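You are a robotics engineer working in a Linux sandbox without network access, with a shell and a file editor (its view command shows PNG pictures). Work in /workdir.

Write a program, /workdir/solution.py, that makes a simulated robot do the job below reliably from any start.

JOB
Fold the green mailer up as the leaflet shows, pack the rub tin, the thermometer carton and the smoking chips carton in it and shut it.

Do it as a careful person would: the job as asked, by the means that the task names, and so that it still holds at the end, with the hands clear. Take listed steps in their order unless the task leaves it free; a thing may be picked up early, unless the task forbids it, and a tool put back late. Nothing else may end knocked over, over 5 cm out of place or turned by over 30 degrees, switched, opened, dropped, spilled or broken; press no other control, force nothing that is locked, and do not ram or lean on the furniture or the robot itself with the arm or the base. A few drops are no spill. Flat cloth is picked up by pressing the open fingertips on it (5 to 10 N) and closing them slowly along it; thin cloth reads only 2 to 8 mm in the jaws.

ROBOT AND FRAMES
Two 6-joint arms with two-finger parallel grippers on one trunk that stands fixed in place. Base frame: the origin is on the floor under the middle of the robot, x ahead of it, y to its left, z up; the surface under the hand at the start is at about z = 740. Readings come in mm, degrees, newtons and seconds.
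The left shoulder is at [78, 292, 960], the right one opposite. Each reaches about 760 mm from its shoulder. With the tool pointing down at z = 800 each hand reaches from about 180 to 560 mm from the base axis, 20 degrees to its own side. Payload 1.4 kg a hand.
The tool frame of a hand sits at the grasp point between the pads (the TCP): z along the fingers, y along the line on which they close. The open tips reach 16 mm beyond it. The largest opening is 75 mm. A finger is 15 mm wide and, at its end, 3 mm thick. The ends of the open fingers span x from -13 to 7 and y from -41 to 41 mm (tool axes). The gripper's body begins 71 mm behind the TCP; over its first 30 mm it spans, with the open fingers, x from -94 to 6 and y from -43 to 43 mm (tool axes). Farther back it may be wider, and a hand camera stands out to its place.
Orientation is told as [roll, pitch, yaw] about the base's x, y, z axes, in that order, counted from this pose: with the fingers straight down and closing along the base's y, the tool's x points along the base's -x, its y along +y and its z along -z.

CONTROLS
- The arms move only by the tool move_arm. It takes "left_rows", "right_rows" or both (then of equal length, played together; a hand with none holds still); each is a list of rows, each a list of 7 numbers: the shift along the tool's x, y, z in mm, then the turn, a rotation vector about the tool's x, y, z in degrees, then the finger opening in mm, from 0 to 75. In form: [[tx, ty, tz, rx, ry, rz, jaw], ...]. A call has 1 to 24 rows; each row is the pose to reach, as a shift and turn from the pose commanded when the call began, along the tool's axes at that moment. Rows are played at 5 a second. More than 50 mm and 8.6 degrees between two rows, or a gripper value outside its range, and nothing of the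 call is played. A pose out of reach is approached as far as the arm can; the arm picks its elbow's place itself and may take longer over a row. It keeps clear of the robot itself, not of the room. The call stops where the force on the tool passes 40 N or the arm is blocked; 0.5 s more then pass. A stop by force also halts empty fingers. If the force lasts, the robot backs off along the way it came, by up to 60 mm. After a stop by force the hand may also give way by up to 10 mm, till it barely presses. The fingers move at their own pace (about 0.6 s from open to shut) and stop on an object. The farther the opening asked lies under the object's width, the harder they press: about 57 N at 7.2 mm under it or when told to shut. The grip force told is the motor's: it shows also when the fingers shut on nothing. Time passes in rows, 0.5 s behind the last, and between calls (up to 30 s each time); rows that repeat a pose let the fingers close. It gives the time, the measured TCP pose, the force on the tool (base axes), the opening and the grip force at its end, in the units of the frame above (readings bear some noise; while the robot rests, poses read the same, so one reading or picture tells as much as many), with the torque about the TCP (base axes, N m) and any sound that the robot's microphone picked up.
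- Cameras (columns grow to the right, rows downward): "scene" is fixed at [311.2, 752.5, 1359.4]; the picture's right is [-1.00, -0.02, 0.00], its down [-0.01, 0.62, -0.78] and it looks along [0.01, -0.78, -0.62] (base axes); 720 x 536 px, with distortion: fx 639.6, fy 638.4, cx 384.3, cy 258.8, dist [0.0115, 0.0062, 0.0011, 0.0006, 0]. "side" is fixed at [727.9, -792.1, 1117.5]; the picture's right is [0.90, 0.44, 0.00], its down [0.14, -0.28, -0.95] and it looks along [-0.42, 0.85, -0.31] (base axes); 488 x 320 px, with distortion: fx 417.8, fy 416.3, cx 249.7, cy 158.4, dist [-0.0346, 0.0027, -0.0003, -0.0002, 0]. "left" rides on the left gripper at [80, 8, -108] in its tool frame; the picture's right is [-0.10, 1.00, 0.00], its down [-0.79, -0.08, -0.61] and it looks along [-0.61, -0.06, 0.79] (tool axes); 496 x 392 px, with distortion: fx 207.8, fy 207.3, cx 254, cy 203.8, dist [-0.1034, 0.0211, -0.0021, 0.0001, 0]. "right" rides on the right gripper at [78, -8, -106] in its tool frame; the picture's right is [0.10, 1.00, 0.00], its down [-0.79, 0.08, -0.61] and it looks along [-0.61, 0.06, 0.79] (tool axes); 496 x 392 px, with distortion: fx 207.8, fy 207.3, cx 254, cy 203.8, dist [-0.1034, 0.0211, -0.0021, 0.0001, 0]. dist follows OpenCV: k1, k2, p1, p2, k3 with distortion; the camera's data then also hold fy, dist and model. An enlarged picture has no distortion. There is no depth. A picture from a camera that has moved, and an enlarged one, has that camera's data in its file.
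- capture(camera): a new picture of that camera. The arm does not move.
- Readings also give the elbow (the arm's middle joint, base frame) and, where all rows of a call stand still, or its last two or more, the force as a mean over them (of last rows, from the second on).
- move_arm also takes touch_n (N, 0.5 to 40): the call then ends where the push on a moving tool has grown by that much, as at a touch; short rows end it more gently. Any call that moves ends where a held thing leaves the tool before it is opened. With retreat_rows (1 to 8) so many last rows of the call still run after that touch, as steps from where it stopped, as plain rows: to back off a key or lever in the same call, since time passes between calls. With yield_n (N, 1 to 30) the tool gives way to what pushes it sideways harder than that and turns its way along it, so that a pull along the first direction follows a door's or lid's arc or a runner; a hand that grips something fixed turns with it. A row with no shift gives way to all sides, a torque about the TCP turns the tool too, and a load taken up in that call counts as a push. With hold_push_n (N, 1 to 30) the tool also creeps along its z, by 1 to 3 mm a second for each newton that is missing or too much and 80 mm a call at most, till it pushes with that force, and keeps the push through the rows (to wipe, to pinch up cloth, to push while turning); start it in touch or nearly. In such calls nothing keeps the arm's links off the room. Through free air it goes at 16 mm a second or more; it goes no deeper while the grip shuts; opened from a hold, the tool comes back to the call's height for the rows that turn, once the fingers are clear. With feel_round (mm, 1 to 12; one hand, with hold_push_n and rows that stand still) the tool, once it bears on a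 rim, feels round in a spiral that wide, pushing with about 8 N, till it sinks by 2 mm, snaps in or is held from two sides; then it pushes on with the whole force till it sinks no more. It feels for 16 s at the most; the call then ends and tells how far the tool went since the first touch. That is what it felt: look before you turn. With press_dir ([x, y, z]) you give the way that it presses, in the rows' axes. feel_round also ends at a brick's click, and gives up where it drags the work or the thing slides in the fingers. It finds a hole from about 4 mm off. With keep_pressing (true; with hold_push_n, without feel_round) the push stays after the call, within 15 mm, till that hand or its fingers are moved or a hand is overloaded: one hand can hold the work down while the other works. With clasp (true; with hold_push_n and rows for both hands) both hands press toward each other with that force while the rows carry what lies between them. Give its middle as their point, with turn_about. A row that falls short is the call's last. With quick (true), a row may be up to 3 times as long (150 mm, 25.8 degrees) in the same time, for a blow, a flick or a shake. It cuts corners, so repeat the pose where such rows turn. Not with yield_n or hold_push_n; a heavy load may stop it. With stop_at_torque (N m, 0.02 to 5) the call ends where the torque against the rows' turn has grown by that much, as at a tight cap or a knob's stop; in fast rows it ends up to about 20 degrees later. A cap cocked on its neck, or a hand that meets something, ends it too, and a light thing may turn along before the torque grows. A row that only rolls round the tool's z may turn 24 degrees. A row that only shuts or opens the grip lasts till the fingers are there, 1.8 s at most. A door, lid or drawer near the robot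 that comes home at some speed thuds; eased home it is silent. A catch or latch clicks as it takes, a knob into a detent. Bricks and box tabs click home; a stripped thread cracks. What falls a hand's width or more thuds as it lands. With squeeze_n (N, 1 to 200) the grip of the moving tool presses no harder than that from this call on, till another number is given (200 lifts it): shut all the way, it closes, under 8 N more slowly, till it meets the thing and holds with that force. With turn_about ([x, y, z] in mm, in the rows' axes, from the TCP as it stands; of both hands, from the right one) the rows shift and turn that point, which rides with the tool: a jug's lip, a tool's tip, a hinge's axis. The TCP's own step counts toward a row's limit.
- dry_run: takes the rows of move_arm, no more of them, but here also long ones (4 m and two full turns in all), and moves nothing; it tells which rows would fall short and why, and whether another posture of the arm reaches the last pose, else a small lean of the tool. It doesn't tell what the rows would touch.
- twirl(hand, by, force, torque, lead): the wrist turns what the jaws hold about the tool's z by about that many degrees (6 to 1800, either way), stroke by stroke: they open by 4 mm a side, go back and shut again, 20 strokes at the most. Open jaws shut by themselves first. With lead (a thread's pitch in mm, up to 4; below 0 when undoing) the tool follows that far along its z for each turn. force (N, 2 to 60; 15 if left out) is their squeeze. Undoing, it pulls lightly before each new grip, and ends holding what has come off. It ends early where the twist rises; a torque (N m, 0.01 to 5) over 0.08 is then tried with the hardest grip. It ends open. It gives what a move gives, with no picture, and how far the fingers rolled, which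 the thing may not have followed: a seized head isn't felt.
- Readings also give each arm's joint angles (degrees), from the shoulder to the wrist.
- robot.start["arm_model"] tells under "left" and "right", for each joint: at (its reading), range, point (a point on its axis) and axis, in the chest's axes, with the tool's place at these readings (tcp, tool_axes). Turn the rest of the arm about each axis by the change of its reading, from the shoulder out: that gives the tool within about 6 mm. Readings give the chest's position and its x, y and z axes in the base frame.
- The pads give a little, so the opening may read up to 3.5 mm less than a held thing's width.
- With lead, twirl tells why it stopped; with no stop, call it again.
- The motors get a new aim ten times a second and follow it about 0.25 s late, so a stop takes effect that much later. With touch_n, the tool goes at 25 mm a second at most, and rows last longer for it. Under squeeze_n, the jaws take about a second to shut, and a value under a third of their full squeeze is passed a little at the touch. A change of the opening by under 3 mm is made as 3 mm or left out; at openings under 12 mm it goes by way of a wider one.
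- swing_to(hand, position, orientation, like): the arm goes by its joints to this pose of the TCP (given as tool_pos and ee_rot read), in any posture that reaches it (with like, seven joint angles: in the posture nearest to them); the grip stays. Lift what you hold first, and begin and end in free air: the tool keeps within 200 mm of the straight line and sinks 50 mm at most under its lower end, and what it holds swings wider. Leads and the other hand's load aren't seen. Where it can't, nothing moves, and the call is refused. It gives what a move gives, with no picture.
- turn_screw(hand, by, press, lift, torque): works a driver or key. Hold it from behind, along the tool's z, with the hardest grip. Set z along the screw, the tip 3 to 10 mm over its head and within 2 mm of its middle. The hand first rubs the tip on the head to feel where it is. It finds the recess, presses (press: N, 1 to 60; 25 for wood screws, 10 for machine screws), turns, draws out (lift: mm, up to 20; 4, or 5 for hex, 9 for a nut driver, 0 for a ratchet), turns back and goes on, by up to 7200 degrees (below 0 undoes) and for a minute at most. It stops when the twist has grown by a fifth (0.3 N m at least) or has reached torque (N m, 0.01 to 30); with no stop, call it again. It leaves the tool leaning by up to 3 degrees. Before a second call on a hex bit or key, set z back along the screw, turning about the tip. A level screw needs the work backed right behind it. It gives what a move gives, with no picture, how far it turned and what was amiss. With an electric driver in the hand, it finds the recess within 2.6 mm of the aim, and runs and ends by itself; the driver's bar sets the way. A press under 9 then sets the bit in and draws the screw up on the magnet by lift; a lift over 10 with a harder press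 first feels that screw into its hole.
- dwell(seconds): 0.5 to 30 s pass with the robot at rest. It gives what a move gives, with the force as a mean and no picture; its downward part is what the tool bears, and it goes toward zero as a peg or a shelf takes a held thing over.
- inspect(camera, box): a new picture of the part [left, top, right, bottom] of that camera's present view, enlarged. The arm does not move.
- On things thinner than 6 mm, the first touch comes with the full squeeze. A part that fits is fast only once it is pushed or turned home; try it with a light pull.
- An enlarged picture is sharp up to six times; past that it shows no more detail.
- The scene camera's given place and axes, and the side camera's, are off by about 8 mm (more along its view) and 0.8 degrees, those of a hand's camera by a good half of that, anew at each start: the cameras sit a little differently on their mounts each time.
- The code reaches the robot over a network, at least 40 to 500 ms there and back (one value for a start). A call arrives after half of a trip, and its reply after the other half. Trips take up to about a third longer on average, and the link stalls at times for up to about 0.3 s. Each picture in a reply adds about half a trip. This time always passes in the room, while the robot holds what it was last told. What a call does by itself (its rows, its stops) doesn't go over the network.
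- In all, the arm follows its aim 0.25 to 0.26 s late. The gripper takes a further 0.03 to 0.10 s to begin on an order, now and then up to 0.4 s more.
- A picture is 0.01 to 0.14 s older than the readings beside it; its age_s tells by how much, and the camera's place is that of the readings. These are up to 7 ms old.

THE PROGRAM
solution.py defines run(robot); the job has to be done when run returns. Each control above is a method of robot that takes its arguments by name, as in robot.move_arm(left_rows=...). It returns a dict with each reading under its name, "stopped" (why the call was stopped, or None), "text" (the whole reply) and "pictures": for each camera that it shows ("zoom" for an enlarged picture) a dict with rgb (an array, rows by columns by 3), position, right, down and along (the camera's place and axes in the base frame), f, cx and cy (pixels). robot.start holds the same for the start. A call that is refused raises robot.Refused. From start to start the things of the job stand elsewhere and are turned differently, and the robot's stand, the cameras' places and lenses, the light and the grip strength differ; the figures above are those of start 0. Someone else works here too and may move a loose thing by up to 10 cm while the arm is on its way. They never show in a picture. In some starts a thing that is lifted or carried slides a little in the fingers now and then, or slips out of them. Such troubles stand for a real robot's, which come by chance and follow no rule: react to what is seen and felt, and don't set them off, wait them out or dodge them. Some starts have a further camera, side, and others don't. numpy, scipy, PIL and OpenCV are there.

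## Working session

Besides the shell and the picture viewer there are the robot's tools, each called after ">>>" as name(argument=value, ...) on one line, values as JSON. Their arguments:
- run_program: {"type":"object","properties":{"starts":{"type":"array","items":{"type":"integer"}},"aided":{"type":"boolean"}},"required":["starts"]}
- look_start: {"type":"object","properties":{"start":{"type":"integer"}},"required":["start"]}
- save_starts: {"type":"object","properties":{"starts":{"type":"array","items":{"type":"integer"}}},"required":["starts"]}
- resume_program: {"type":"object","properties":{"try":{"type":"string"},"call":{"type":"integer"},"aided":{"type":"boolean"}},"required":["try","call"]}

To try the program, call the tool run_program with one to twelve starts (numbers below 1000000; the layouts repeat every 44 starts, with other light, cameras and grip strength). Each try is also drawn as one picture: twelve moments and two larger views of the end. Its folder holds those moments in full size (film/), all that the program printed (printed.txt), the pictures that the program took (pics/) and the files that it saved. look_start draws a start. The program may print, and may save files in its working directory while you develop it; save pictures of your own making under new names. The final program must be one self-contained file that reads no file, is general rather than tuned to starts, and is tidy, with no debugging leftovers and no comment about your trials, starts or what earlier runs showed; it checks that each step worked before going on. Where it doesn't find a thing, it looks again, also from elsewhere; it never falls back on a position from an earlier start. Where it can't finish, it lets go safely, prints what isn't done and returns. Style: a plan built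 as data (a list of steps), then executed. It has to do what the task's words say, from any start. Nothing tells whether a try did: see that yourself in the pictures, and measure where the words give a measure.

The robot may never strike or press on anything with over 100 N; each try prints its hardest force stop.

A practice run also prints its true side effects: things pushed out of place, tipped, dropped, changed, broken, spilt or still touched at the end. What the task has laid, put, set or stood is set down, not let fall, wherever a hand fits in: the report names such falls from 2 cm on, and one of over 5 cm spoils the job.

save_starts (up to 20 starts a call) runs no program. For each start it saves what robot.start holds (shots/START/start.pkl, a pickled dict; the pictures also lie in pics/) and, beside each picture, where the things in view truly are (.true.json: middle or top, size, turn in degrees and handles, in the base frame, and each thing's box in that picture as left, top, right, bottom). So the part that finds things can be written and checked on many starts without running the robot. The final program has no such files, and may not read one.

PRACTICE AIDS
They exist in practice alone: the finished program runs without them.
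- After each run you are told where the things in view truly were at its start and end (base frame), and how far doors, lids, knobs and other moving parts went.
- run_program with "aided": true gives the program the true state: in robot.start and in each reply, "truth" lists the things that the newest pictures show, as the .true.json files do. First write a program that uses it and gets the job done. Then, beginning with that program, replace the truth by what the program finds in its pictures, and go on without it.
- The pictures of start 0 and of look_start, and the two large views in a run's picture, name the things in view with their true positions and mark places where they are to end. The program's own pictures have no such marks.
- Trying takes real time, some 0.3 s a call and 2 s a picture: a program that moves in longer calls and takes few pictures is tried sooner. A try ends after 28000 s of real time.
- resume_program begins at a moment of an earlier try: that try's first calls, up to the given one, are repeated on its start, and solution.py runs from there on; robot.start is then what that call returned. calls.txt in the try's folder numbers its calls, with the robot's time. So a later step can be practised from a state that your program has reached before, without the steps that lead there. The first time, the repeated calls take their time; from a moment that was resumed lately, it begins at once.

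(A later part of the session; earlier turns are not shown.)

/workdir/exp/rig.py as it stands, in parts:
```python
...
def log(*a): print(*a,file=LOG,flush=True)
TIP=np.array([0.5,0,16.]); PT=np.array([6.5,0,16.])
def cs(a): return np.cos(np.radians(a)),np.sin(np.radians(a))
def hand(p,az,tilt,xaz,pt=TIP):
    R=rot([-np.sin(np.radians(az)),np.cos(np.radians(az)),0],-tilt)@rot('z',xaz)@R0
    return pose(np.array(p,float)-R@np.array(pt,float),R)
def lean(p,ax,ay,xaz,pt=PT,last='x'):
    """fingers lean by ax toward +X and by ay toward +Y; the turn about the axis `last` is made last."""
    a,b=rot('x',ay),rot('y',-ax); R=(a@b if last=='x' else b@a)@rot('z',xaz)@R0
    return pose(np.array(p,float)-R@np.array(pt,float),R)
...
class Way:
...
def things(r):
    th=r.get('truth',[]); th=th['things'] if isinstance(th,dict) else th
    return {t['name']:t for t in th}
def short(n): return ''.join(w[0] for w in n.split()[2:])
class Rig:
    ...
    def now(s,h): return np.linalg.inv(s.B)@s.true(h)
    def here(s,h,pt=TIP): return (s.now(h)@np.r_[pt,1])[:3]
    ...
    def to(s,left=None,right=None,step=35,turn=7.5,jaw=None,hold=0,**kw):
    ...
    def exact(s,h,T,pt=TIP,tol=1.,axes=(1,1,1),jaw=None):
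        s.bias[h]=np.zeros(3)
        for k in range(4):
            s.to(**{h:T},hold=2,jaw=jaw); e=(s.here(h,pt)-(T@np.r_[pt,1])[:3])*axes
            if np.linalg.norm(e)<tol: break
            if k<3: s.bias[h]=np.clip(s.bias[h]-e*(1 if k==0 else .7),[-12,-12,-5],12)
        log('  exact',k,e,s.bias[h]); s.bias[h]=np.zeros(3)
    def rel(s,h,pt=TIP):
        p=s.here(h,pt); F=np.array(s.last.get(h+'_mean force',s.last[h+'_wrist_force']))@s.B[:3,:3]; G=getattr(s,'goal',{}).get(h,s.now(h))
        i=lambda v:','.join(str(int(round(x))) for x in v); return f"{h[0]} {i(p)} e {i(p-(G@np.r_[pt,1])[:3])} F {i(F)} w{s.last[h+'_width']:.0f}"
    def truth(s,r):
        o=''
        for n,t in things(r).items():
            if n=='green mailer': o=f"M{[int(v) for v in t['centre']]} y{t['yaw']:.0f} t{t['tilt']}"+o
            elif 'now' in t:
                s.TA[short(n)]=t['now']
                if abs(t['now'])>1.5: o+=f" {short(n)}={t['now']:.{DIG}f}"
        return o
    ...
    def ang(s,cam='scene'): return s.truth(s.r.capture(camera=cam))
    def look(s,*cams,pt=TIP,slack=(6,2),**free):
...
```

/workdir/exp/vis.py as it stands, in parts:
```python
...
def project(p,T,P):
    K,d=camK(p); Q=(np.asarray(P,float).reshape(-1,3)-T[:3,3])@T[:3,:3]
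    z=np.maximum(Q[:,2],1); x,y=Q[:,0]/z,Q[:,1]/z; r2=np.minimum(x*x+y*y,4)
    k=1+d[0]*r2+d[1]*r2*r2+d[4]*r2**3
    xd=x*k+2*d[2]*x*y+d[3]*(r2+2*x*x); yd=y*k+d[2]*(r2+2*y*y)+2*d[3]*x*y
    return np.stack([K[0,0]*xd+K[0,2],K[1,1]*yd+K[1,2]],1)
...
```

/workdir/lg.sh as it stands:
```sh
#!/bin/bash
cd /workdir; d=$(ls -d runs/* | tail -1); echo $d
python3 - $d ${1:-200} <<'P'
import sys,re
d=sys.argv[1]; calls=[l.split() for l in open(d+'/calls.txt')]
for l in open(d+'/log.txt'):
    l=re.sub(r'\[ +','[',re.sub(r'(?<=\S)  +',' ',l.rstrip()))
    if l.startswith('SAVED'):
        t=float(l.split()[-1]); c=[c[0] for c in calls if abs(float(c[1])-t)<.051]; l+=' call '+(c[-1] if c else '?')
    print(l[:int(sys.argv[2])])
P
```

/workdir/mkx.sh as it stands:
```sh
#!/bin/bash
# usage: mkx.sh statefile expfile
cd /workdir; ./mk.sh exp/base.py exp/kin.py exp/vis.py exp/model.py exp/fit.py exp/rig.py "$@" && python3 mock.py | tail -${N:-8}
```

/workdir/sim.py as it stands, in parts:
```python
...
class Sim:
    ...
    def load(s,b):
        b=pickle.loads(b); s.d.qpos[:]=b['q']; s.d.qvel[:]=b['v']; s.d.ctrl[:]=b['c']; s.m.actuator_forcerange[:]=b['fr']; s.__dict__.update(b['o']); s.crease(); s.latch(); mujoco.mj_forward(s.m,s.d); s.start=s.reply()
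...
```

>>> run_program(starts=[60,26,28], aided=true)

```text
start 60: the program ran to its end; ended at 164 s after 92 calls; force stops 0; side effects: gift mailer left inner is still touched; picture: runs/037_start60/film.png
truly, at the start (base frame, mm): green mailer middle [384.0, 6.0, 741.0], turned -92.0 degrees; rub tin middle [377.0, 312.0, 748.0], turned 58.0 degrees; green mailer inside top [388.0, 6.0, 743.0], turned -92.0 degrees; thermometer carton middle [599.0, -280.0, 748.0], turned 98.0 degrees; smoking chips carton middle [612.0, 310.0, 748.0], turned -140.0 degrees; green mailer left wall top middle [391.0, 174.0, 741.0], turned to -0.0 degrees (shut 90.0, open 0.0); green mailer left inner wall middle [393.0, 212.0, 741.0], turned to -0.0 degrees (shut 90.0, open 0.0); green mailer left outer wall middle [389.0, 135.0, 741.0], turned to -0.0 degrees (shut 90.0, open 0.0); green mailer left front ear middle [303.0, 123.0, 741.0], turned to -0.0 degrees (shut 90.0, open 0.0); green mailer right front ear middle [294.0, -103.0, 741.0], turned to -0.0 degrees (shut 90.0, open 0.0); green mailer left back ear middle [474.0, 116.0, 741.0], turned to 0.0 degrees (shut 90.0, open 0.0); green mailer front wall middle [297.0, 10.0, 741.0], turned to 0.0 degrees (shut 90.0, open 0.0); green mailer right outer wall middle [379.0, -122.0, 741.0], turned to -0.0 degrees (shut 90.0, open 0.0); green mailer right wall top middle [377.0, -161.0, 741.0], turned to -0.0 degrees (shut 90.0, open 0.0); green mailer right inner wall middle [376.0, -199.0, 741.0], turned to -0.0 degrees (shut 90.0, open 0.0); green mailer back wall middle [471.0, 3.0, 741.0], turned to -0.0 degrees (shut 90.0, open 0.0)
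truly, at the end (base frame, mm): green mailer middle [385.0, 8.0, 742.0], turned -93.0 degrees; rub tin middle [377.0, 312.0, 748.0], turned 58.0 degrees; green mailer inside top [389.0, 8.0, 743.0], turned -93.0 degrees; thermometer carton middle [599.0, -280.0, 748.0], turned 98.0 degrees; smoking chips carton middle [612.0, 310.0, 748.0], turned -140.0 degrees; green mailer left inner wall middle [396.0, 213.0, 741.0], turned to 0.1 degrees (shut 90.0, open 0.0); green mailer left wall top middle [394.0, 175.0, 741.0], turned to -0.1 degrees (shut 90.0, open 0.0); green mailer left outer wall middle [392.0, 137.0, 742.0], turned to -0.0 degrees (shut 90.0, open 0.0); green mailer left back ear middle [476.0, 116.0, 742.0], turned to 0.0 degrees (shut 90.0, open 0.0); green mailer left front ear middle [305.0, 125.0, 742.0], turned to -0.0 degrees (shut 90.0, open 0.0); green mailer right outer wall middle [378.0, -121.0, 742.0], turned to -0.0 degrees (shut 90.0, open 0.0); green mailer right wall top middle [376.0, -160.0, 742.0], turned to 0.1 degrees (shut 90.0, open 0.0); green mailer right inner wall middle [374.0, -198.0, 742.0], turned to 0.0 degrees (shut 90.0, open 0.0); green mailer right front ear middle [293.0, -100.0, 742.0], turned to 0.0 degrees (shut 90.0, open 0.0); green mailer right back ear middle [464.0, -109.0, 742.0], turned to 0.0 degrees (shut 90.0, open 0.0); green mailer left lid wing middle [562.0, 106.0, 742.0], turned to 0.0 degrees (shut 90.0, open 0.0)
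truly, parts that move: green mailer left wall top turns from 90 (shut) to 0 (open) degrees: -0 at the start, -0.1 to -0 on the way, -0.1 at the end; green mailer left inner wall turns from 90 (shut) to 0 (open) degrees: -0 at the start, -0 to 0.1 on the way, 0.1 at the end; green mailer left outer wall turns from 90 (shut) to 0 (open) degrees: -0 at the start, -0 to -0 on the way, -0 at the end; green mailer left front ear turns from 90 (shut) to 0 (open) degrees: -0 at the start, -0 to -0 on the way, -0 at the end; green mailer right front ear turns from 90 (shut) to 0 (open) degrees: -0 at the start, -0 to -0 on the way, 0 at the end; green mailer left back ear turns from 90 (shut) to 0 (open) degrees: 0 at the start, 0 to 0 on the way, 0 at the end; green mailer front wall turns from 90 (shut) to 0 (open) degrees: 0 at the start, 0 to 0.3 on the way, 0 at the end; green mailer right outer wall turns from 90 (shut) to 0 (open) degrees: -0 at the start, -0 to -0 on the way, -0 at the end

start 26: the program ran to its end; ended at 147 s after 95 calls; force stops 0; side effects: gift mailer front is still touched; gift mailer left inner is still touched; picture: runs/037_start26/film.png
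truly, at the start (base frame, mm): green mailer middle [360.0, 74.0, 741.0], turned -95.0 degrees; rub tin middle [304.0, 475.0, 748.0], turned -178.0 degrees; green mailer inside top [364.0, 73.0, 743.0], turned -95.0 degrees; thermometer carton middle [400.0, -317.0, 748.0], turned 82.0 degrees; smoking chips carton middle [541.0, 381.0, 748.0], turned 38.0 degrees; green mailer right front ear middle [265.0, -31.0, 741.0], turned to -0.0 degrees (shut 90.0, open 0.0); green mailer right outer wall middle [349.0, -55.0, 741.0], turned to -0.0 degrees (shut 90.0, open 0.0); green mailer front wall middle [274.0, 81.0, 741.0], turned to 0.0 degrees (shut 90.0, open 0.0); green mailer right wall top middle [345.0, -94.0, 741.0], turned to -0.0 degrees (shut 90.0, open 0.0); green mailer left front ear middle [285.0, 194.0, 741.0], turned to -0.0 degrees (shut 90.0, open 0.0); green mailer right inner wall middle [342.0, -131.0, 741.0], turned to -0.0 degrees (shut 90.0, open 0.0); green mailer left wall top middle [376.0, 241.0, 741.0], turned to -0.0 degrees (shut 90.0, open 0.0); green mailer left inner wall middle [379.0, 279.0, 741.0], turned to -0.0 degrees (shut 90.0, open 0.0); green mailer left outer wall middle [372.0, 202.0, 741.0], turned to -0.0 degrees (shut 90.0, open 0.0); green mailer right back ear middle [435.0, -46.0, 741.0], turned to 0.0 degrees (shut 90.0, open 0.0); green mailer back wall middle [447.0, 66.0, 741.0], turned to -0.0 degrees (shut 90.0, open 0.0)
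truly, at the end (base frame, mm): green mailer middle [368.0, 38.0, 742.0], turned -97.0 degrees; rub tin middle [304.0, 475.0, 748.0], turned -178.0 degrees; green mailer inside top [372.0, 38.0, 743.0], turned -97.0 degrees; thermometer carton middle [400.0, -317.0, 748.0], turned 82.0 degrees; smoking chips carton middle [541.0, 381.0, 748.0], turned 38.0 degrees; green mailer left inner wall middle [394.0, 242.0, 741.0], turned to 0.3 degrees (shut 90.0, open 0.0); green mailer front wall middle [282.0, 49.0, 744.0], turned to 4.8 degrees (shut 90.0, open 0.0); green mailer left wall top middle [389.0, 205.0, 741.0], turned to -0.3 degrees (shut 90.0, open 0.0); green mailer left outer wall middle [384.0, 166.0, 742.0], turned to -0.0 degrees (shut 90.0, open 0.0); green mailer left back ear middle [443.0, 142.0, 775.0], turned to -15.1 degrees (shut 90.0, open 0.0); green mailer right front ear middle [269.0, -63.0, 744.0], turned to -0.1 degrees (shut 90.0, open 0.0); green mailer left front ear middle [298.0, 161.0, 745.0], turned to 1.3 degrees (shut 90.0, open 0.0); green mailer left lid wing middle [445.0, 138.0, 861.0], turned to -0.1 degrees (shut 90.0, open 0.0); green mailer right outer wall middle [352.0, -90.0, 742.0], turned to 0.0 degrees (shut 90.0, open 0.0); green mailer back wall middle [423.0, 31.0, 777.0], turned to 83.8 degrees (shut 90.0, open 0.0); green mailer right wall top middle [347.0, -128.0, 742.0], turned to 0.2 degrees (shut 90.0, open 0.0)
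truly, parts that move: green mailer right front ear turns from 90 (shut) to 0 (open) degrees: -0 at the start, -0.1 to 9 on the way, -0.1 at the end; green mailer right outer wall turns from 90 (shut) to 0 (open) degrees: -0 at the start, -0 to 0.5 on the way, 0 at the end; green mailer front wall turns from 90 (shut) to 0 (open) degrees: 0 at the start, 0 to 36.9 on the way, 4.8 at the end; green mailer right wall top turns from 90 (shut) to 0 (open) degrees: -0 at the start, -0 to 0.2 on the way, 0.2 at the end; green mailer left front ear turns from 90 (shut) to 0 (open) degrees: -0 at the start, -0 to 3.6 on the way, 1.3 at the end; green mailer right inner wall turns from 90 (shut) to 0 (open) degrees: -0 at the start, -0 to 0.1 on the way, 0.1 at the end; green mailer left wall top turns from 90 (shut) to 0 (open) degrees: -0 at the start, -0.3 to 5 on the way, -0.3 at the end; green mailer left inner wall turns from 90 (shut) to 0 (open) degrees: -0 at the start, -0 to 5.1 on the way, 0.3 at the end

start 28: the program ran to its end; ended at 170 s after 95 calls; force stops 0; side effects: gift mailer left inner is still touched; picture: runs/037_start28/film.png
truly, at the start (base frame, mm): green mailer middle [431.0, -2.0, 741.0], turned -108.0 degrees; rub tin middle [330.0, 348.0, 748.0], turned -103.0 degrees; green mailer inside top [434.0, -3.0, 743.0], turned -108.0 degrees; thermometer carton middle [608.0, -301.0, 748.0], turned 2.0 degrees; smoking chips carton middle [489.0, 343.0, 748.0], turned 128.0 degrees; green mailer left front ear middle [385.0, 132.0, 741.0], turned to -0.0 degrees (shut 90.0, open 0.0); green mailer left outer wall middle [471.0, 121.0, 741.0], turned to -0.0 degrees (shut 90.0, open 0.0); green mailer left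 wall top middle [484.0, 158.0, 741.0], turned to -0.0 degrees (shut 90.0, open 0.0); green mailer left inner wall middle [496.0, 194.0, 741.0], turned to -0.0 degrees (shut 90.0, open 0.0); green mailer front wall middle [348.0, 26.0, 741.0], turned to 0.0 degrees (shut 90.0, open 0.0); green mailer left back ear middle [547.0, 78.0, 741.0], turned to 0.0 degrees (shut 90.0, open 0.0); green mailer right front ear middle [314.0, -82.0, 741.0], turned to -0.0 degrees (shut 90.0, open 0.0); green mailer back wall middle [513.0, -29.0, 741.0], turned to -0.0 degrees (shut 90.0, open 0.0); green mailer right inner wall middle [365.0, -197.0, 741.0], turned to -0.0 degrees (shut 90.0, open 0.0); green mailer right wall top middle [377.0, -161.0, 741.0], turned to -0.0 degrees (shut 90.0, open 0.0); green mailer right outer wall middle [390.0, -124.0, 741.0], turned to -0.0 degrees (shut 90.0, open 0.0)
truly, at the end (base frame, mm): green mailer middle [501.0, 8.0, 756.0], turned -76.0 degrees; rub tin middle [330.0, 348.0, 748.0], turned -103.0 degrees; green mailer inside top [505.0, 9.0, 757.0], turned -76.0 degrees; thermometer carton middle [608.0, -301.0, 748.0], turned 2.0 degrees; smoking chips carton middle [489.0, 343.0, 748.0], turned 128.0 degrees; green mailer left inner wall middle [450.0, 206.0, 741.0], turned to 1.5 degrees (shut 90.0, open 0.0); green mailer left wall top middle [460.0, 170.0, 742.0], turned to 1.5 degrees (shut 90.0, open 0.0); green mailer left outer wall middle [469.0, 132.0, 744.0], turned to 3.1 degrees (shut 90.0, open 0.0); green mailer left front ear middle [392.0, 96.0, 753.0], turned to 0.1 degrees (shut 90.0, open 0.0); green mailer right front ear middle [448.0, -121.0, 777.0], turned to -0.2 degrees (shut 90.0, open 0.0); green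 mailer left back ear middle [556.0, 138.0, 746.0], turned to 1.4 degrees (shut 90.0, open 0.0); green mailer front wall middle [418.0, -13.0, 765.0], turned to 16.0 degrees (shut 90.0, open 0.0); green mailer right outer wall middle [533.0, -117.0, 769.0], turned to -0.1 degrees (shut 90.0, open 0.0); green mailer right wall top middle [543.0, -154.0, 773.0], turned to 0.1 degrees (shut 90.0, open 0.0); green mailer right inner wall middle [553.0, -190.0, 777.0], turned to -0.0 degrees (shut 90.0, open 0.0); green mailer left lid wing middle [640.0, 156.0, 754.0], turned to 0.0 degrees (shut 90.0, open 0.0)
truly, parts that move: green mailer left front ear turns from 90 (shut) to 0 (open) degrees: -0 at the start, -0 to 0.1 on the way, 0.1 at the end; green mailer left outer wall turns from 90 (shut) to 0 (open) degrees: -0 at the start, -0.1 to 3.1 on the way, 3.1 at the end; green mailer left wall top turns from 90 (shut) to 0 (open) degrees: -0 at the start, -0.1 to 3.2 on the way, 1.5 at the end; green mailer left inner wall turns from 90 (shut) to 0 (open) degrees: -0 at the start, -0 to 3.4 on the way, 1.5 at the end; green mailer front wall turns from 90 (shut) to 0 (open) degrees: 0 at the start, 0 to 37.2 on the way, 16 at the end; green mailer left back ear turns from 90 (shut) to 0 (open) degrees: 0 at the start, 0 to 1.4 on the way, 1.4 at the end; green mailer right front ear turns from 90 (shut) to 0 (open) degrees: -0 at the start, -0.2 to 9.1 on the way, -0.2 at the end; green mailer back wall turns from 90 (shut) to 0 (open) degrees: -0 at the start, -0.6 to 6.6 on the way, 3.7 at the end
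```

```bash
cd /workdir; for s in 60 26 28; do echo == $s; grep -v 'exact\|press' runs/037_start$s/log.txt | sed 's/  */ /g; s/\[ /[/g' | cut -c1-170 | head -${N:-26}; done
```

```text
== 60
cal 8 [0.8 8.3 -1. 0.1 -0.9 0.4 -2.2 -0.2 -0.6 -1.9 2.2 6.6 0.2 -0. 0.4 -0.1 -1. 0.7 -1.6 0.2 -1.9 1.1 3.2 2.2 -0.1 -0.2 -0.1] rms 0.56 1.6
SAVED a t 14.4
 look ('right',) 224 429 dB [-1.8 1.2] 0.3 [0.1 -0. -0.6] | M[384, 6, 741] y-92 t0
 down r 109,-49,5 e 1,-3,0 F 2,-2,13 w75 [108.8 -125.8 2.4] -2.2694204923130923
 shut r 111,-52,3 e 3,-5,-2 F 0,1,24 w69
 pinch r 108,-39,-3 e 0,8,-9 F 1,1,21 w44 M[382, 7, 742] y-92 t0
 look ('left',) 523 619 dB [-2.1 -1. ] -0.1 fw=1~1 [0.4 0.2 1.5] | M[382, 7, 742] y-92 t0
M[382, 7, 742] y-92 t0
SAVED g t 54.4
 look ('right',) 267 576 dB [0.2 0.9] 0.2 fw=-0~1 [-0. -0. -2.5] | M[382, 7, 742] y-92 t0
 down r 107,46,5 e -1,0,-1 F -2,1,12 w74 [106.9 122.8 0.7] -3.1345466898632726
 shut r 108,49,2 e 0,2,-3 F -1,-1,23 w68
 pinch r 109,36,-11 e 1,-11,-17 F 1,2,20 w44 M[383, 7, 742] y-92 t0
SAVED h t 84.1
 look ('right',) 3 155 dB [-3.7 4.7] 0.6 bw=13~2 [0.7 -0.8 0.1] | M[382, 7, 742] y-92 t0
M[382, 7, 742] y-92 t0
r 50,195,134 e 2,2,-3 F 0,0,-1 w0 [388.5 5.9] M[382, 7, 742] y-92 t0
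r 49,48,196 e 1,3,-1 F 0,3,0 w0 [388.5 5.9] M[382, 7, 742] y-92 t0
r 49,-67,154 e 1,2,-1 F -2,2,0 w0 [388.5 5.9] M[382, 7, 742] y-92 t0
r 40,-5,62 e 0,-4,-1 F 1,-2,0 w0 M[382, 7, 742] y-92 t0
 bear 6 162 r 59,-44,32 e 16,-33,-22 F 0,1,1 w0 M[382, 7, 742] y-92 t0
 look ('right', 'scene') 398 930 dB [-1.4 -0.1] 0.3 fw=-0~2 bw=85~8 l=0~8 rbe=-9~6 lbe=-10~8 [-0.5 -0.2 4. ] [12.1 3.5 -5. ] | M[382, 7, 742] y-92 t0
 drag [-0.3 8.3 2.2] of [0.2 9.5 2.2] l -216,10,6 e -1,-1,1 F 0,-5,5 w66
M[385, 8, 742] y-93 t0
 look ('right', 'scene') 400 933 dB [-12.1 0.7] -3.1 fw=0~2 bw=85~3 [1.2 -0.4 0.6] [14.6 2.8 -4.5] | M[385, 8, 742] y-93 t0
SAVED i t 129.5
== 26
cal 8 [1.1 -5.9 -0.1 0. -0.9 0.9 1.2 0.7 0.3 2.6 -3.9 7.8 0.1 0. -0.4 0. -1. 1.3 0.8 0.2 0.8 -0.7 3.7 7.3 -0.2 0.1 0.4] rms 0.68 2.1
SAVED a t 11.5
 look ('right',) 205 405 dB [-1. 0.7] 0.2 [0. -0. -1.2] | M[360, 74, 741] y-95 t0
 down r 108,-50,6 e 0,-3,0 F 0,1,12 w75 [108.3 -126.1 3. ] -2.0055558218996246
 shut r 109,-51,3 e 1,-4,-2 F -1,1,24 w70
 pinch r 109,-47,1 e 1,0,-4 F 0,-1,22 w66 M[359, 74, 742] y-95 t1 rfe=9.0 fw=36.9
 look ('left',) 535 618 dB [-1.8 -0.6] 0.2 fw=12~1 [0.3 0.1 1. ] | M[360, 73, 742] y-95 t0 fw=12.9
M[360, 73, 742] y-95 t0 fw=12.9
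SAVED g t 44.6
 look ('right',) 263 571 dB [1.5 -0.5] 0.1 fw=13~1 [-0. 0. -1.5] | M[360, 73, 742] y-95 t0
 down r 108,45,5 e 0,-1,0 F 0,-2,12 w75 [108.2 121.7 0.6] -3.5247549746018016
 shut r 109,48,1 e 1,1,-4 F -1,-1,23 w65
 look ('right',) 290 561 dB [-2.6 1.5] 0.0 fw=13~1 [0.1 -0. -0.6] | M[359, 73, 742] y-95 t0
 down r 108,47,4 e 0,0,-2 F 1,-2,12 w75 [107.6 122.9 -0.3] -3.0858462139004548
 shut r 109,49,1 e 1,2,-4 F -2,-1,22 w68
 pinch r 110,37,-10 e 2,-10,-15 F -1,1,21 w46 M[360, 73, 742] y-95 t0 bw=1.7
SAVED h t 91.7
 look ('right',) 5 153 dB [0.5 4.2] 1.1 bw=13~1 [-0.1 -0.7 -0.6] | M[359, 73, 742] y-95 t0 bw=1.7
M[362, 73, 742] y-94 t0 bw=2.0
r 54,208,137 e 6,15,-1 F 0,2,-2 w0 [350.3 73.9] M[360, 77, 776] y-95 t13 liw=5.1 lwt=5.0 low=3.4 l=10.8 bw=23.2
r 50,55,201 e 2,11,4 F 0,4,1 w0 [350.2 74.2] M[359, 74, 759] y-95 t9 low=6.8 l=9.5 lbe=-7.5 lfe=3.6 bw=85.7
r 45,-61,156 e -3,8,2 F -1,2,0 w0 [350.2 74.2] M[359, 73, 742] y-95 t0 l=7.9 fw=12.9
r 34,3,71 e -6,4,9 F 2,-1,1 w0 M[359, 73, 742] y-95 t0 l=3.3 bw=130.3 fw=12.9
 bear 6 137 r 40,-9,58 e 2,-6,-6 F 0,3,3 w0 M[359, 73, 742] y-95 t0 l=3.9 bw=137.9 rbe=-3.8 lbe=-3.9 fw=12.9
 bear 9 144 r 40,-16,51 e 2,-3,-3 F 0,5,6 w0 M[359, 73, 742] y-95 t0 l=7.7 bw=142.5 rbe=-11.7 fw=12.9 lbe=-11.7
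 bear 12 150 r 39,-22,45 e 1,-3,-1 F 1,3,10 w0 M[359, 73, 742] y-95 t0 l=11.6 bw=146.4 rbe=-21.1 fw=12.9 lbe=-21.1
== 28
cal 8 [1.2 4.5 -0.5 -0.1 -0.6 0.4 -1. -1. -2.2 2.1 -2. -9.5 -0.1 0.1 0.1 0.2 -1.2 1. -1.3 1.8 0.8 -2.1 1.3 8.7 -0.2 -0.3 0.2] rms 0.63 2.4
SAVED a t 14.8
 look ('right',) 219 417 dB [0.1 -0.1] -0.0 [-0. 0. -0.4] | M[431, -2, 741] y-108 t0
 down r 109,-49,5 e 1,-2,-1 F 1,0,11 w75 [109.3 -125.3 2. ] -1.9878418696448648
 shut r 109,-49,4 e 1,-2,-1 F 0,1,24 w71
 pinch r 109,-47,2 e 1,0,-3 F 1,-1,22 w66 M[430, -1, 742] y-108 t0 rfe=9.1 fw=37.2
 look ('left',) 521 618 dB [-3.9 -0.5] 0.2 fw=14~1 [0.7 0.1 0.5] | M[430, -2, 742] y-108 t0 fw=13.9
M[430, -2, 742] y-108 t0 fw=13.9
SAVED g t 56.4
 look ('right',) 244 556 dB [3.3 -0. ] 0.0 fw=14~1 [-0.1 0. -2.3] | M[430, -2, 742] y-108 t0
 down r 107,47,4 e -1,0,-1 F 2,-1,12 w75 [107.1 123. 0.3] -2.918978900913272
 shut r 108,47,2 e 0,1,-3 F 0,-3,23 w72
 pinch r 109,33,-10 e 1,-13,-16 F -1,0,20 w43 M[430, -2, 742] y-108 t0
SAVED h t 87.2
 look ('right',) 12 82 dB [-8.2 3.8] -1.7 bw=15~1 [1.4 -0.7 1.4] | M[430, -2, 742] y-108 t0
M[430, -2, 742] y-108 t0
r 49,194,135 e 1,1,-3 F -1,2,-1 w0 [434.3 -5.1] M[430, -2, 742] y-108 t0
r 49,48,197 e 1,4,0 F 0,1,1 w0 [434.3 -5.1] M[430, -2, 742] y-108 t0 fw=13.9
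r 48,-68,156 e 0,2,1 F -1,2,0 w0 [434.3 -5.1] M[430, -2, 742] y-108 t0 fw=13.9
r 42,-3,62 e 2,-2,0 F 1,-1,1 w0 M[430, -2, 742] y-108 t0 fw=13.9
 bear 6 163 r 67,-40,29 e 21,-32,-25 F 1,0,1 w0 M[430, -2, 742] y-108 t0 fw=13.9
 look ('right', 'scene') 362 1139 dB [-1.2 2.3] 0.2 fw=14~1 bw=91~4 l=4~7 rbe=-9~7 lbe=-10~8 [0.3 0.9 4.2] [-1.7 -21. 12.7] | M[430, -2, 742] y-108 t0
 drag [11.1 -89.2 17.5] of [12.5 -95.1 18.1] l -202,-91,3 e -1,6,-2 F -1,4,3 w66
 drag [11.7 -94.2 18.4] of [12.5 -95.1 18.1] l -201,-96,3 e -2,7,-2 F -1,4,3 w66
M[409, 1, 742] y-98 t0 fw=13.9
 look ('right', 'scene') 351 1130 dB [2.5 -3.2] -7.5 fw=14~1 bw=91~3 [-0.2 1.9 0.8] [-2. -20.2 9.2] | M[409, 1, 742] y-98 t0 fw=13.9
```

```bash
cd /workdir
grep -n "" runs/037_start60/calls.txt | sed -n 10,15p; cat > exp/e25.py <<'E'
DIG=1
def trial(b,h,E,az,xaz,name,S,P,upto=12,gap=3,pre=2.5):
    u=np.r_[cs(az),0]; sg=np.sign(np.r_[cs(xaz+90),0]@u)
    OU=np.array([.5,37.5*sg,16]); IN=np.array([.5,-39*sg,16]); p=np.r_[E,0]+gap*u
    O=lambda z: hand([p[0],p[1],z],az,-4,xaz,OU)
    q=p-76.3*u
    I=lambda t,f,pt=IN: Way(hand([q[0],q[1],5.5],az,t,xaz,IN),[0,0,-f],pt)
    b.to(**{h:O(14)},hold=3,jaw=75); b.look(h,pt=OU,slack=(15,4))
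    b.exact(h,O(8),OU,axes=(1,1,0))
    b.to(**{h:[I(-3.5,0,TIP),I(-3.5,4,TIP)]},hold=1,step=4); b.to(**{h:I(-3,12,TIP)},hold=1,step=6); t0=np.degrees(np.arcsin(b.now(h)[:3,2]@u))
    b.to(**{h:I(t0-pre,P)},hold=1,step=10); o=f'S{S} P{P} t0 {t0:.1f} in {b.here(h,IN)}:'
    for t in [*np.arange(-pre,3.1,.8),5,7,9,11,13,15]:
        if t0+t>upto: break
        b.to(**{h:I(t0+t,P)},hold=1,jaw=50,squeeze_n=S)
        if name not in [short(n) for n in things(b.last)]: b.ang(h)
        else: b.truth(b.last)
        o+=f" {t:.0f}/{np.degrees(np.arcsin(b.now(h)[:3,2]@u))-t0:.1f}:w{b.last[h+'_width']:.1f}:{b.TA.get(name,0):.0f}"
        if b.last[h+'_width']<60 or b.TA.get(name,0)>10.5: break
    log(o,'g',b.last[h+'_gripper_force'],'truth' in b.last,len(things(b.last)))
    b.to(**{h:I(t0+2,P)},hold=1); b.to(**{h:I(t0+2,3)},jaw=75,hold=1); b.to(**{h:O(20)})
def run(robot):
    b=Rig(robot,STATE); b.to(left=lean([-210,0,110],30,0,0),right=lean([130,-60,90],0,0,150))
    for S,P in ((7,24),(4,24),(10,24),(13,30)): trial(b,'right',[108,-120],-90,180,'fw',S,P)
    b.to(right=hand([110,0,60],0,0,180))
    for S,P in ((7,24),(4,24),(10,24),(13,30)): trial(b,'right',[108,120],90,180,'bw',S,P)
E
./mkx.sh runs/037_start60/a.state exp/e25.py
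```

```text
10:10 14.4 s move_arm
11:11 14.8 s capture
12:12 15.5 s capture
13:13 19.2 s move_arm
14:14 21.0 s move_arm
15:15 22.7 s move_arm
mock ok
```

>>> resume_program(try="037_start60", call=12, aided=true)

```text
start 60: the program ran to its end; ended at 260 s after 141 calls; force stops 0; side effects: none; picture: runs/038_start60/film.png
truly, at the start (base frame, mm): green mailer middle [384.0, 6.0, 741.0], turned -92.0 degrees; rub tin middle [377.0, 312.0, 748.0], turned 58.0 degrees; green mailer inside top [388.0, 6.0, 743.0], turned -92.0 degrees; thermometer carton middle [599.0, -280.0, 748.0], turned 98.0 degrees; smoking chips carton middle [612.0, 310.0, 748.0], turned -140.0 degrees; green mailer left wall top middle [391.0, 174.0, 741.0], turned to -0.0 degrees (shut 90.0, open 0.0); green mailer left inner wall middle [393.0, 212.0, 741.0], turned to -0.0 degrees (shut 90.0, open 0.0); green mailer left outer wall middle [389.0, 135.0, 741.0], turned to -0.0 degrees (shut 90.0, open 0.0); green mailer left front ear middle [303.0, 123.0, 741.0], turned to -0.0 degrees (shut 90.0, open 0.0); green mailer right front ear middle [294.0, -103.0, 741.0], turned to -0.0 degrees (shut 90.0, open 0.0); green mailer left back ear middle [474.0, 116.0, 741.0], turned to 0.0 degrees (shut 90.0, open 0.0); green mailer front wall middle [297.0, 10.0, 741.0], turned to 0.0 degrees (shut 90.0, open 0.0); green mailer right outer wall middle [379.0, -122.0, 741.0], turned to -0.0 degrees (shut 90.0, open 0.0); green mailer right wall top middle [377.0, -161.0, 741.0], turned to -0.0 degrees (shut 90.0, open 0.0); green mailer right inner wall middle [376.0, -199.0, 741.0], turned to -0.0 degrees (shut 90.0, open 0.0); green mailer back wall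 middle [471.0, 3.0, 741.0], turned to -0.0 degrees (shut 90.0, open 0.0)
truly, at the end (base frame, mm): green mailer middle [375.0, 9.0, 742.0], turned -94.0 degrees; rub tin middle [377.0, 312.0, 748.0], turned 58.0 degrees; green mailer inside top [379.0, 9.0, 743.0], turned -94.0 degrees; thermometer carton middle [599.0, -280.0, 748.0], turned 98.0 degrees; smoking chips carton middle [612.0, 310.0, 748.0], turned -140.0 degrees; green mailer right back ear middle [452.0, -110.0, 741.0], turned to -0.0 degrees (shut 90.0, open 0.0); green mailer right outer wall middle [366.0, -120.0, 742.0], turned to 0.0 degrees (shut 90.0, open 0.0); green mailer right lid wing middle [539.0, -111.0, 742.0], turned to 0.1 degrees (shut 90.0, open 0.0); green mailer back wall middle [462.0, 3.0, 741.0], turned to -0.0 degrees (shut 90.0, open 0.0); green mailer right wall top middle [363.0, -159.0, 742.0], turned to 0.3 degrees (shut 90.0, open 0.0); green mailer left inner wall middle [390.0, 214.0, 742.0], turned to -0.0 degrees (shut 90.0, open 0.0); green mailer left wall top middle [388.0, 176.0, 742.0], turned to 0.0 degrees (shut 90.0, open 0.0); green mailer right inner wall middle [360.0, -196.0, 742.0], turned to 0.0 degrees (shut 90.0, open 0.0); green mailer lid middle [547.0, -4.0, 742.0], turned to 0.0 degrees (shut 90.0, open 0.0); green mailer left outer wall middle [385.0, 138.0, 742.0], turned to 0.0 degrees (shut 90.0, open 0.0); green mailer right front ear middle [282.0, -97.0, 742.0], turned to 1.2 degrees (shut 90.0, open 0.0)
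truly, parts that move: green mailer left wall top turns from 90 (shut) to 0 (open) degrees: -0 at the start, -0 to -0 on the way, 0 at the end; green mailer left inner wall turns from 90 (shut) to 0 (open) degrees: -0 at the start, -0 to -0 on the way, -0 at the end; green mailer left outer wall turns from 90 (shut) to 0 (open) degrees: -0 at the start, -0 to -0 on the way, 0 at the end; green mailer left front ear turns from 90 (shut) to 0 (open) degrees: -0 at the start, -0 to -0 on the way, -0 at the end; green mailer right front ear turns from 90 (shut) to 0 (open) degrees: -0 at the start, -0.6 to 4.7 on the way, 1.2 at the end; green mailer left back ear turns from 90 (shut) to 0 (open) degrees: 0 at the start, 0 to 0 on the way, 0 at the end; green mailer front wall turns from 90 (shut) to 0 (open) degrees: 0 at the start, 0 to 11.7 on the way, 0.7 at the end; green mailer right outer wall turns from 90 (shut) to 0 (open) degrees: -0 at the start, -0 to -0 on the way, 0 at the end
```

```bash
cd /workdir && ./lg.sh 330 | grep -v 'exact\|look'
```

```text
runs/038_start60
STOP stopped in row 2 (right hand): the held thing left the tool; the commanded pose is now the measured one
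S7 P24 t0 -2.7 in [108.5 -51.9 4.4]: -2/1.2:w63.3:0 -2/1.2:w63.3:0 -1/1.2:w63.3:0 -0/1.5:w63.3:0 1/2.1:w63.3:1 2/2.2:w63.3:1 2/3.3:w63.3:2 5/5.9:w63.3:4 7/7.7:w63.3:6 9/10.1:w49.3:0 g 0.1 True 16
S4 P24 t0 -2.3 in [108.4 -52.6 3.4]: -2/0.9:w71.8:0 -2/0.9:w71.4:0 -1/1.0:w71.4:0 -0/1.0:w69.6:0 1/1.1:w70.0:0 2/1.7:w70.0:1 2/2.2:w70.0:1 5/4.9:w69.6:4 7/6.7:w69.6:6 9/8.6:w69.6:8 11/10.9:w69.6:10 13/12.5:w69.6:12 g 4.0 True 16
S10 P24 t0 -2.5 in [106.9 -51.5 2.5]: -2/0.8:w65.1:1 -2/0.9:w65.1:1 -1/0.8:w65.1:1 -0/1.1:w65.1:1 1/1.5:w64.8:2 2/2.4:w64.8:3 2/3.0:w64.8:3 5/5.7:w64.8:6 7/7.7:w64.8:8 9/9.7:w64.8:10 11/11.6:w64.8:12 g 6.2 True 16
S13 P30 t0 -2.1 in [110.8 -54.6 -1.3]: -2/1.1:w69.6:0 -2/1.2:w69.6:0 -1/1.3:w69.6:0 -0/1.7:w69.6:1 1/2.0:w69.6:1 2/2.4:w69.6:2 2/3.4:w69.6:3 5/5.9:w69.6:5 7/8.0:w69.6:7 9/9.5:w69.3:9 11/11.9:w69.3:12 g 9.7 True 16
S7 P24 t0 -3.1 in [104.9 47.6 3.9]: -2/0.2:w56.3:0 g 7.9 True 16
S4 P24 t0 -3.2 in [105. 48. 4.9]: -2/0.1:w53.9:0 g 2.2 True 16
S10 P24 t0 -3.1 in [105.6 48. 5. ]: -2/0.2:w56.0:0 g 8.6 True 16
S13 P30 t0 -3.2 in [105.4 47.5 2.1]: -2/0.3:w57.7:0 g 10.8 True 16
```

```bash
cd /workdir
cat > exp/e25.py <<'E'
DIG=1; IM=[]
def zoom(b,h,tag):
    p=b.r.inspect(camera=h,box=[154,235,354,335])['pictures']['zoom']; im=p['rgb']; im=cv2.resize(im,(640,320),interpolation=cv2.INTER_AREA); im=(255*(im/255.)**.6).astype(np.uint8)[40:250]
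    im=np.ascontiguousarray(im[...,::-1]); cv2.putText(im,f"{tag} w{b.last[h+'_width']:.0f}",(3,14),0,.5,(0,0,255),1); IM.append(im)
def trial(b,h,E,az,xaz,name,S,P,upto=12,gap=3,pre=2.5):
    u=np.r_[cs(az),0]; sg=np.sign(np.r_[cs(xaz+90),0]@u)
    OU=np.array([.5,37.5*sg,16]); IN=np.array([.5,-39*sg,16]); p=np.r_[E,0]+gap*u
    O=lambda z: hand([p[0],p[1],z],az,-4,xaz,OU)
    q=p-76.3*u
    I=lambda t,f,pt=IN: Way(hand([q[0],q[1],5.5],az,t,xaz,IN),[0,0,-f],pt)
    b.to(**{h:O(14)},hold=3,jaw=75); b.look(h,pt=OU,slack=(15,4))
    b.exact(h,O(8),OU,axes=(1,1,0)); zoom(b,h,'above')
    b.to(**{h:[I(-3.5,0,TIP),I(-3.5,4,TIP)]},hold=1,step=4); b.to(**{h:I(-3,12,TIP)},hold=1,step=6); t0=np.degrees(np.arcsin(b.now(h)[:3,2]@u))
    b.to(**{h:I(t0-pre,P)},hold=2,step=10); zoom(b,h,'down'); o=f'S{S} P{P} t0 {t0:.1f} in {b.here(h,IN)} {b.rel(h)}:'
    for k,t in enumerate([-pre,0,2,5,8]):
        b.to(**{h:I(t0+t,P)},hold=2,jaw=50,squeeze_n=S); b.truth(b.last)
        o+=f" {t:.0f}/{np.degrees(np.arcsin(b.now(h)[:3,2]@u))-t0:.1f}:w{b.last[h+'_width']:.1f}:{b.TA.get(name,0):.0f}"
        if k in(0,4): zoom(b,h,f't{t}')
    log(o,'g',b.last[h+'_gripper_force'],b.truth(b.last))
    b.to(**{h:I(t0+2,P)},hold=1); b.to(**{h:I(t0+2,3)},jaw=75,hold=1); b.to(**{h:O(20)})
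def run(robot):
    b=Rig(robot,STATE); b.to(left=lean([-210,0,110],30,0,0),right=hand([110,0,60],0,0,180))
    for S,P,pre in ((7,24,2.5),(4,24,0)): trial(b,'right',[108,120],90,180,'bw',S,P,pre=pre)
    cv2.imwrite('z.png',np.hstack([np.vstack(IM[:4]),np.vstack(IM[4:])]))
E
./mkx.sh runs/037_start60/a.state exp/e25.py; python3 - <<'P'
exec(open('/workdir/exp/base.py').read()); exec(open('/workdir/exp/vis.py').read()); exec(open('/workdir/runs/037_start60/a.state').read())
p=pickle.load(open('/workdir/shots/16/start.pkl','rb'))['pictures']['right']; print(project(p,np.array(STATE['X']['right']),[[6,-38,16],[6,38,16]]))
P
```

```text
[[197.5 168.7]
 [308.1 178.3]]Traceback (most recent call last):
  File "/workdir/mock.py", line 27, in <module>
    run(Mock()); print('mock ok')
    ~~~^^^^^^^^
  File "<string>", line 582, in run
  File "<string>", line 571, in trial
  File "<string>", line 562, in zoom
KeyError: 'pictures'
```

```bash
cd /workdir && sed -i 's/box=\[154,235,354,335\]/box=[165,120,345,220]/; s/(640,320)/(630,350)/; s/\[40:250\]/[70:290]/' exp/e25.py && ./mk.sh exp/base.py exp/kin.py exp/vis.py exp/model.py exp/fit.py exp/rig.py runs/037_start60/a.state exp/e25.py
```

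```text
(no output)
```

>>> resume_program(try="037_start60", call=12, aided=true)

```text
start 60: the program ran to its end; ended at 81 s after 40 calls; force stops 0; side effects: none; picture: runs/039_start60/film.png
truly, at the start (base frame, mm): green mailer middle [384.0, 6.0, 741.0], turned -92.0 degrees; rub tin middle [377.0, 312.0, 748.0], turned 58.0 degrees; green mailer inside top [388.0, 6.0, 743.0], turned -92.0 degrees; thermometer carton middle [599.0, -280.0, 748.0], turned 98.0 degrees; smoking chips carton middle [612.0, 310.0, 748.0], turned -140.0 degrees; green mailer left wall top middle [391.0, 174.0, 741.0], turned to -0.0 degrees (shut 90.0, open 0.0); green mailer left inner wall middle [393.0, 212.0, 741.0], turned to -0.0 degrees (shut 90.0, open 0.0); green mailer left outer wall middle [389.0, 135.0, 741.0], turned to -0.0 degrees (shut 90.0, open 0.0); green mailer left front ear middle [303.0, 123.0, 741.0], turned to -0.0 degrees (shut 90.0, open 0.0); green mailer right front ear middle [294.0, -103.0, 741.0], turned to -0.0 degrees (shut 90.0, open 0.0); green mailer left back ear middle [474.0, 116.0, 741.0], turned to 0.0 degrees (shut 90.0, open 0.0); green mailer front wall middle [297.0, 10.0, 741.0], turned to 0.0 degrees (shut 90.0, open 0.0); green mailer right outer wall middle [379.0, -122.0, 741.0], turned to -0.0 degrees (shut 90.0, open 0.0); green mailer right wall top middle [377.0, -161.0, 741.0], turned to -0.0 degrees (shut 90.0, open 0.0); green mailer right inner wall middle [376.0, -199.0, 741.0], turned to -0.0 degrees (shut 90.0, open 0.0); green mailer back wall middle [471.0, 3.0, 741.0], turned to -0.0 degrees (shut 90.0, open 0.0)
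truly, at the end (base frame, mm): green mailer middle [386.0, 6.0, 742.0], turned -92.0 degrees; rub tin middle [377.0, 312.0, 748.0], turned 58.0 degrees; green mailer inside top [390.0, 6.0, 743.0], turned -92.0 degrees; thermometer carton middle [599.0, -280.0, 748.0], turned 98.0 degrees; smoking chips carton middle [612.0, 310.0, 748.0], turned -140.0 degrees; green mailer right back ear middle [468.0, -110.0, 742.0], turned to 1.0 degrees (shut 90.0, open 0.0); green mailer right outer wall middle [381.0, -123.0, 742.0], turned to -0.0 degrees (shut 90.0, open 0.0); green mailer right lid wing middle [554.0, -108.0, 742.0], turned to 0.0 degrees (shut 90.0, open 0.0); green mailer right wall top middle [380.0, -162.0, 742.0], turned to 0.1 degrees (shut 90.0, open 0.0); green mailer back wall middle [473.0, 3.0, 742.0], turned to -0.0 degrees (shut 90.0, open 0.0); green mailer left inner wall middle [393.0, 211.0, 742.0], turned to -0.0 degrees (shut 90.0, open 0.0); green mailer left wall top middle [392.0, 174.0, 742.0], turned to 0.0 degrees (shut 90.0, open 0.0); green mailer right inner wall middle [379.0, -200.0, 742.0], turned to 0.0 degrees (shut 90.0, open 0.0); green mailer lid middle [558.0, 0.0, 742.0], turned to 0.0 degrees (shut 90.0, open 0.0); green mailer left outer wall middle [390.0, 135.0, 742.0], turned to 0.0 degrees (shut 90.0, open 0.0); green mailer right front ear middle [297.0, -104.0, 742.0], turned to 0.0 degrees (shut 90.0, open 0.0)
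truly, parts that move: green mailer left wall top turns from 90 (shut) to 0 (open) degrees: -0 at the start, -0 to -0 on the way, 0 at the end; green mailer left inner wall turns from 90 (shut) to 0 (open) degrees: -0 at the start, -0 to -0 on the way, -0 at the end; green mailer left outer wall turns from 90 (shut) to 0 (open) degrees: -0 at the start, -0 to -0 on the way, 0 at the end; green mailer left front ear turns from 90 (shut) to 0 (open) degrees: -0 at the start, -0 to -0 on the way, -0 at the end; green mailer right front ear turns from 90 (shut) to 0 (open) degrees: -0 at the start, -0 to -0 on the way, 0 at the end; green mailer left back ear turns from 90 (shut) to 0 (open) degrees: 0 at the start, 0 to 0 on the way, 0 at the end; green mailer front wall turns from 90 (shut) to 0 (open) degrees: 0 at the start, 0 to 0 on the way, 0 at the end; green mailer right outer wall turns from 90 (shut) to 0 (open) degrees: -0 at the start, -0 to -0 on the way, -0 at the end
```

```bash
cd /workdir && ./lg.sh 330
```

```text
runs/039_start60
  look ('right',) 267 574 dB [-1.6 0.2] 0.2 [0. -0. -3.4] | M[384, 6, 741] y-92 t0
  exact 2 [0.1 -0.3 0. ] [1.5 0.4 0. ]
S7 P24 t0 -3.2 in [107.4 46.6 5.1] r 108,85,2 e 0,0,0 F 3,-9,24 w74: -2/0.3:w54.9:0 0/1.7:w54.9:0 2/3.2:w50.0:0 5/5.7:w50.0:0 8/8.6:w49.7:0 g 0.0 M[386, 6, 742] y-92 t0
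  look ('right',) 267 575 dB [0.4 0.1] 0.0 [-0. -0. 0.1] | M[384, 6, 742] y-92 t0
  exact 1 [0.7 -0.6 0. ] [2.2 -0.9 0. ]
S4 P24 t0 -3.0 in [107.1 46.5 2.2] r 107,85,1 e -1,0,-3 F 1,-6,23 w74: 0/0.6:w69.6:0 0/0.6:w69.6:0 2/1.9:w69.6:1 5/4.2:w69.6:4 8/7.1:w69.6:6 g 4.6 M[386, 6, 742] y-92 t0 rbe=3.6 bw=6.4
```

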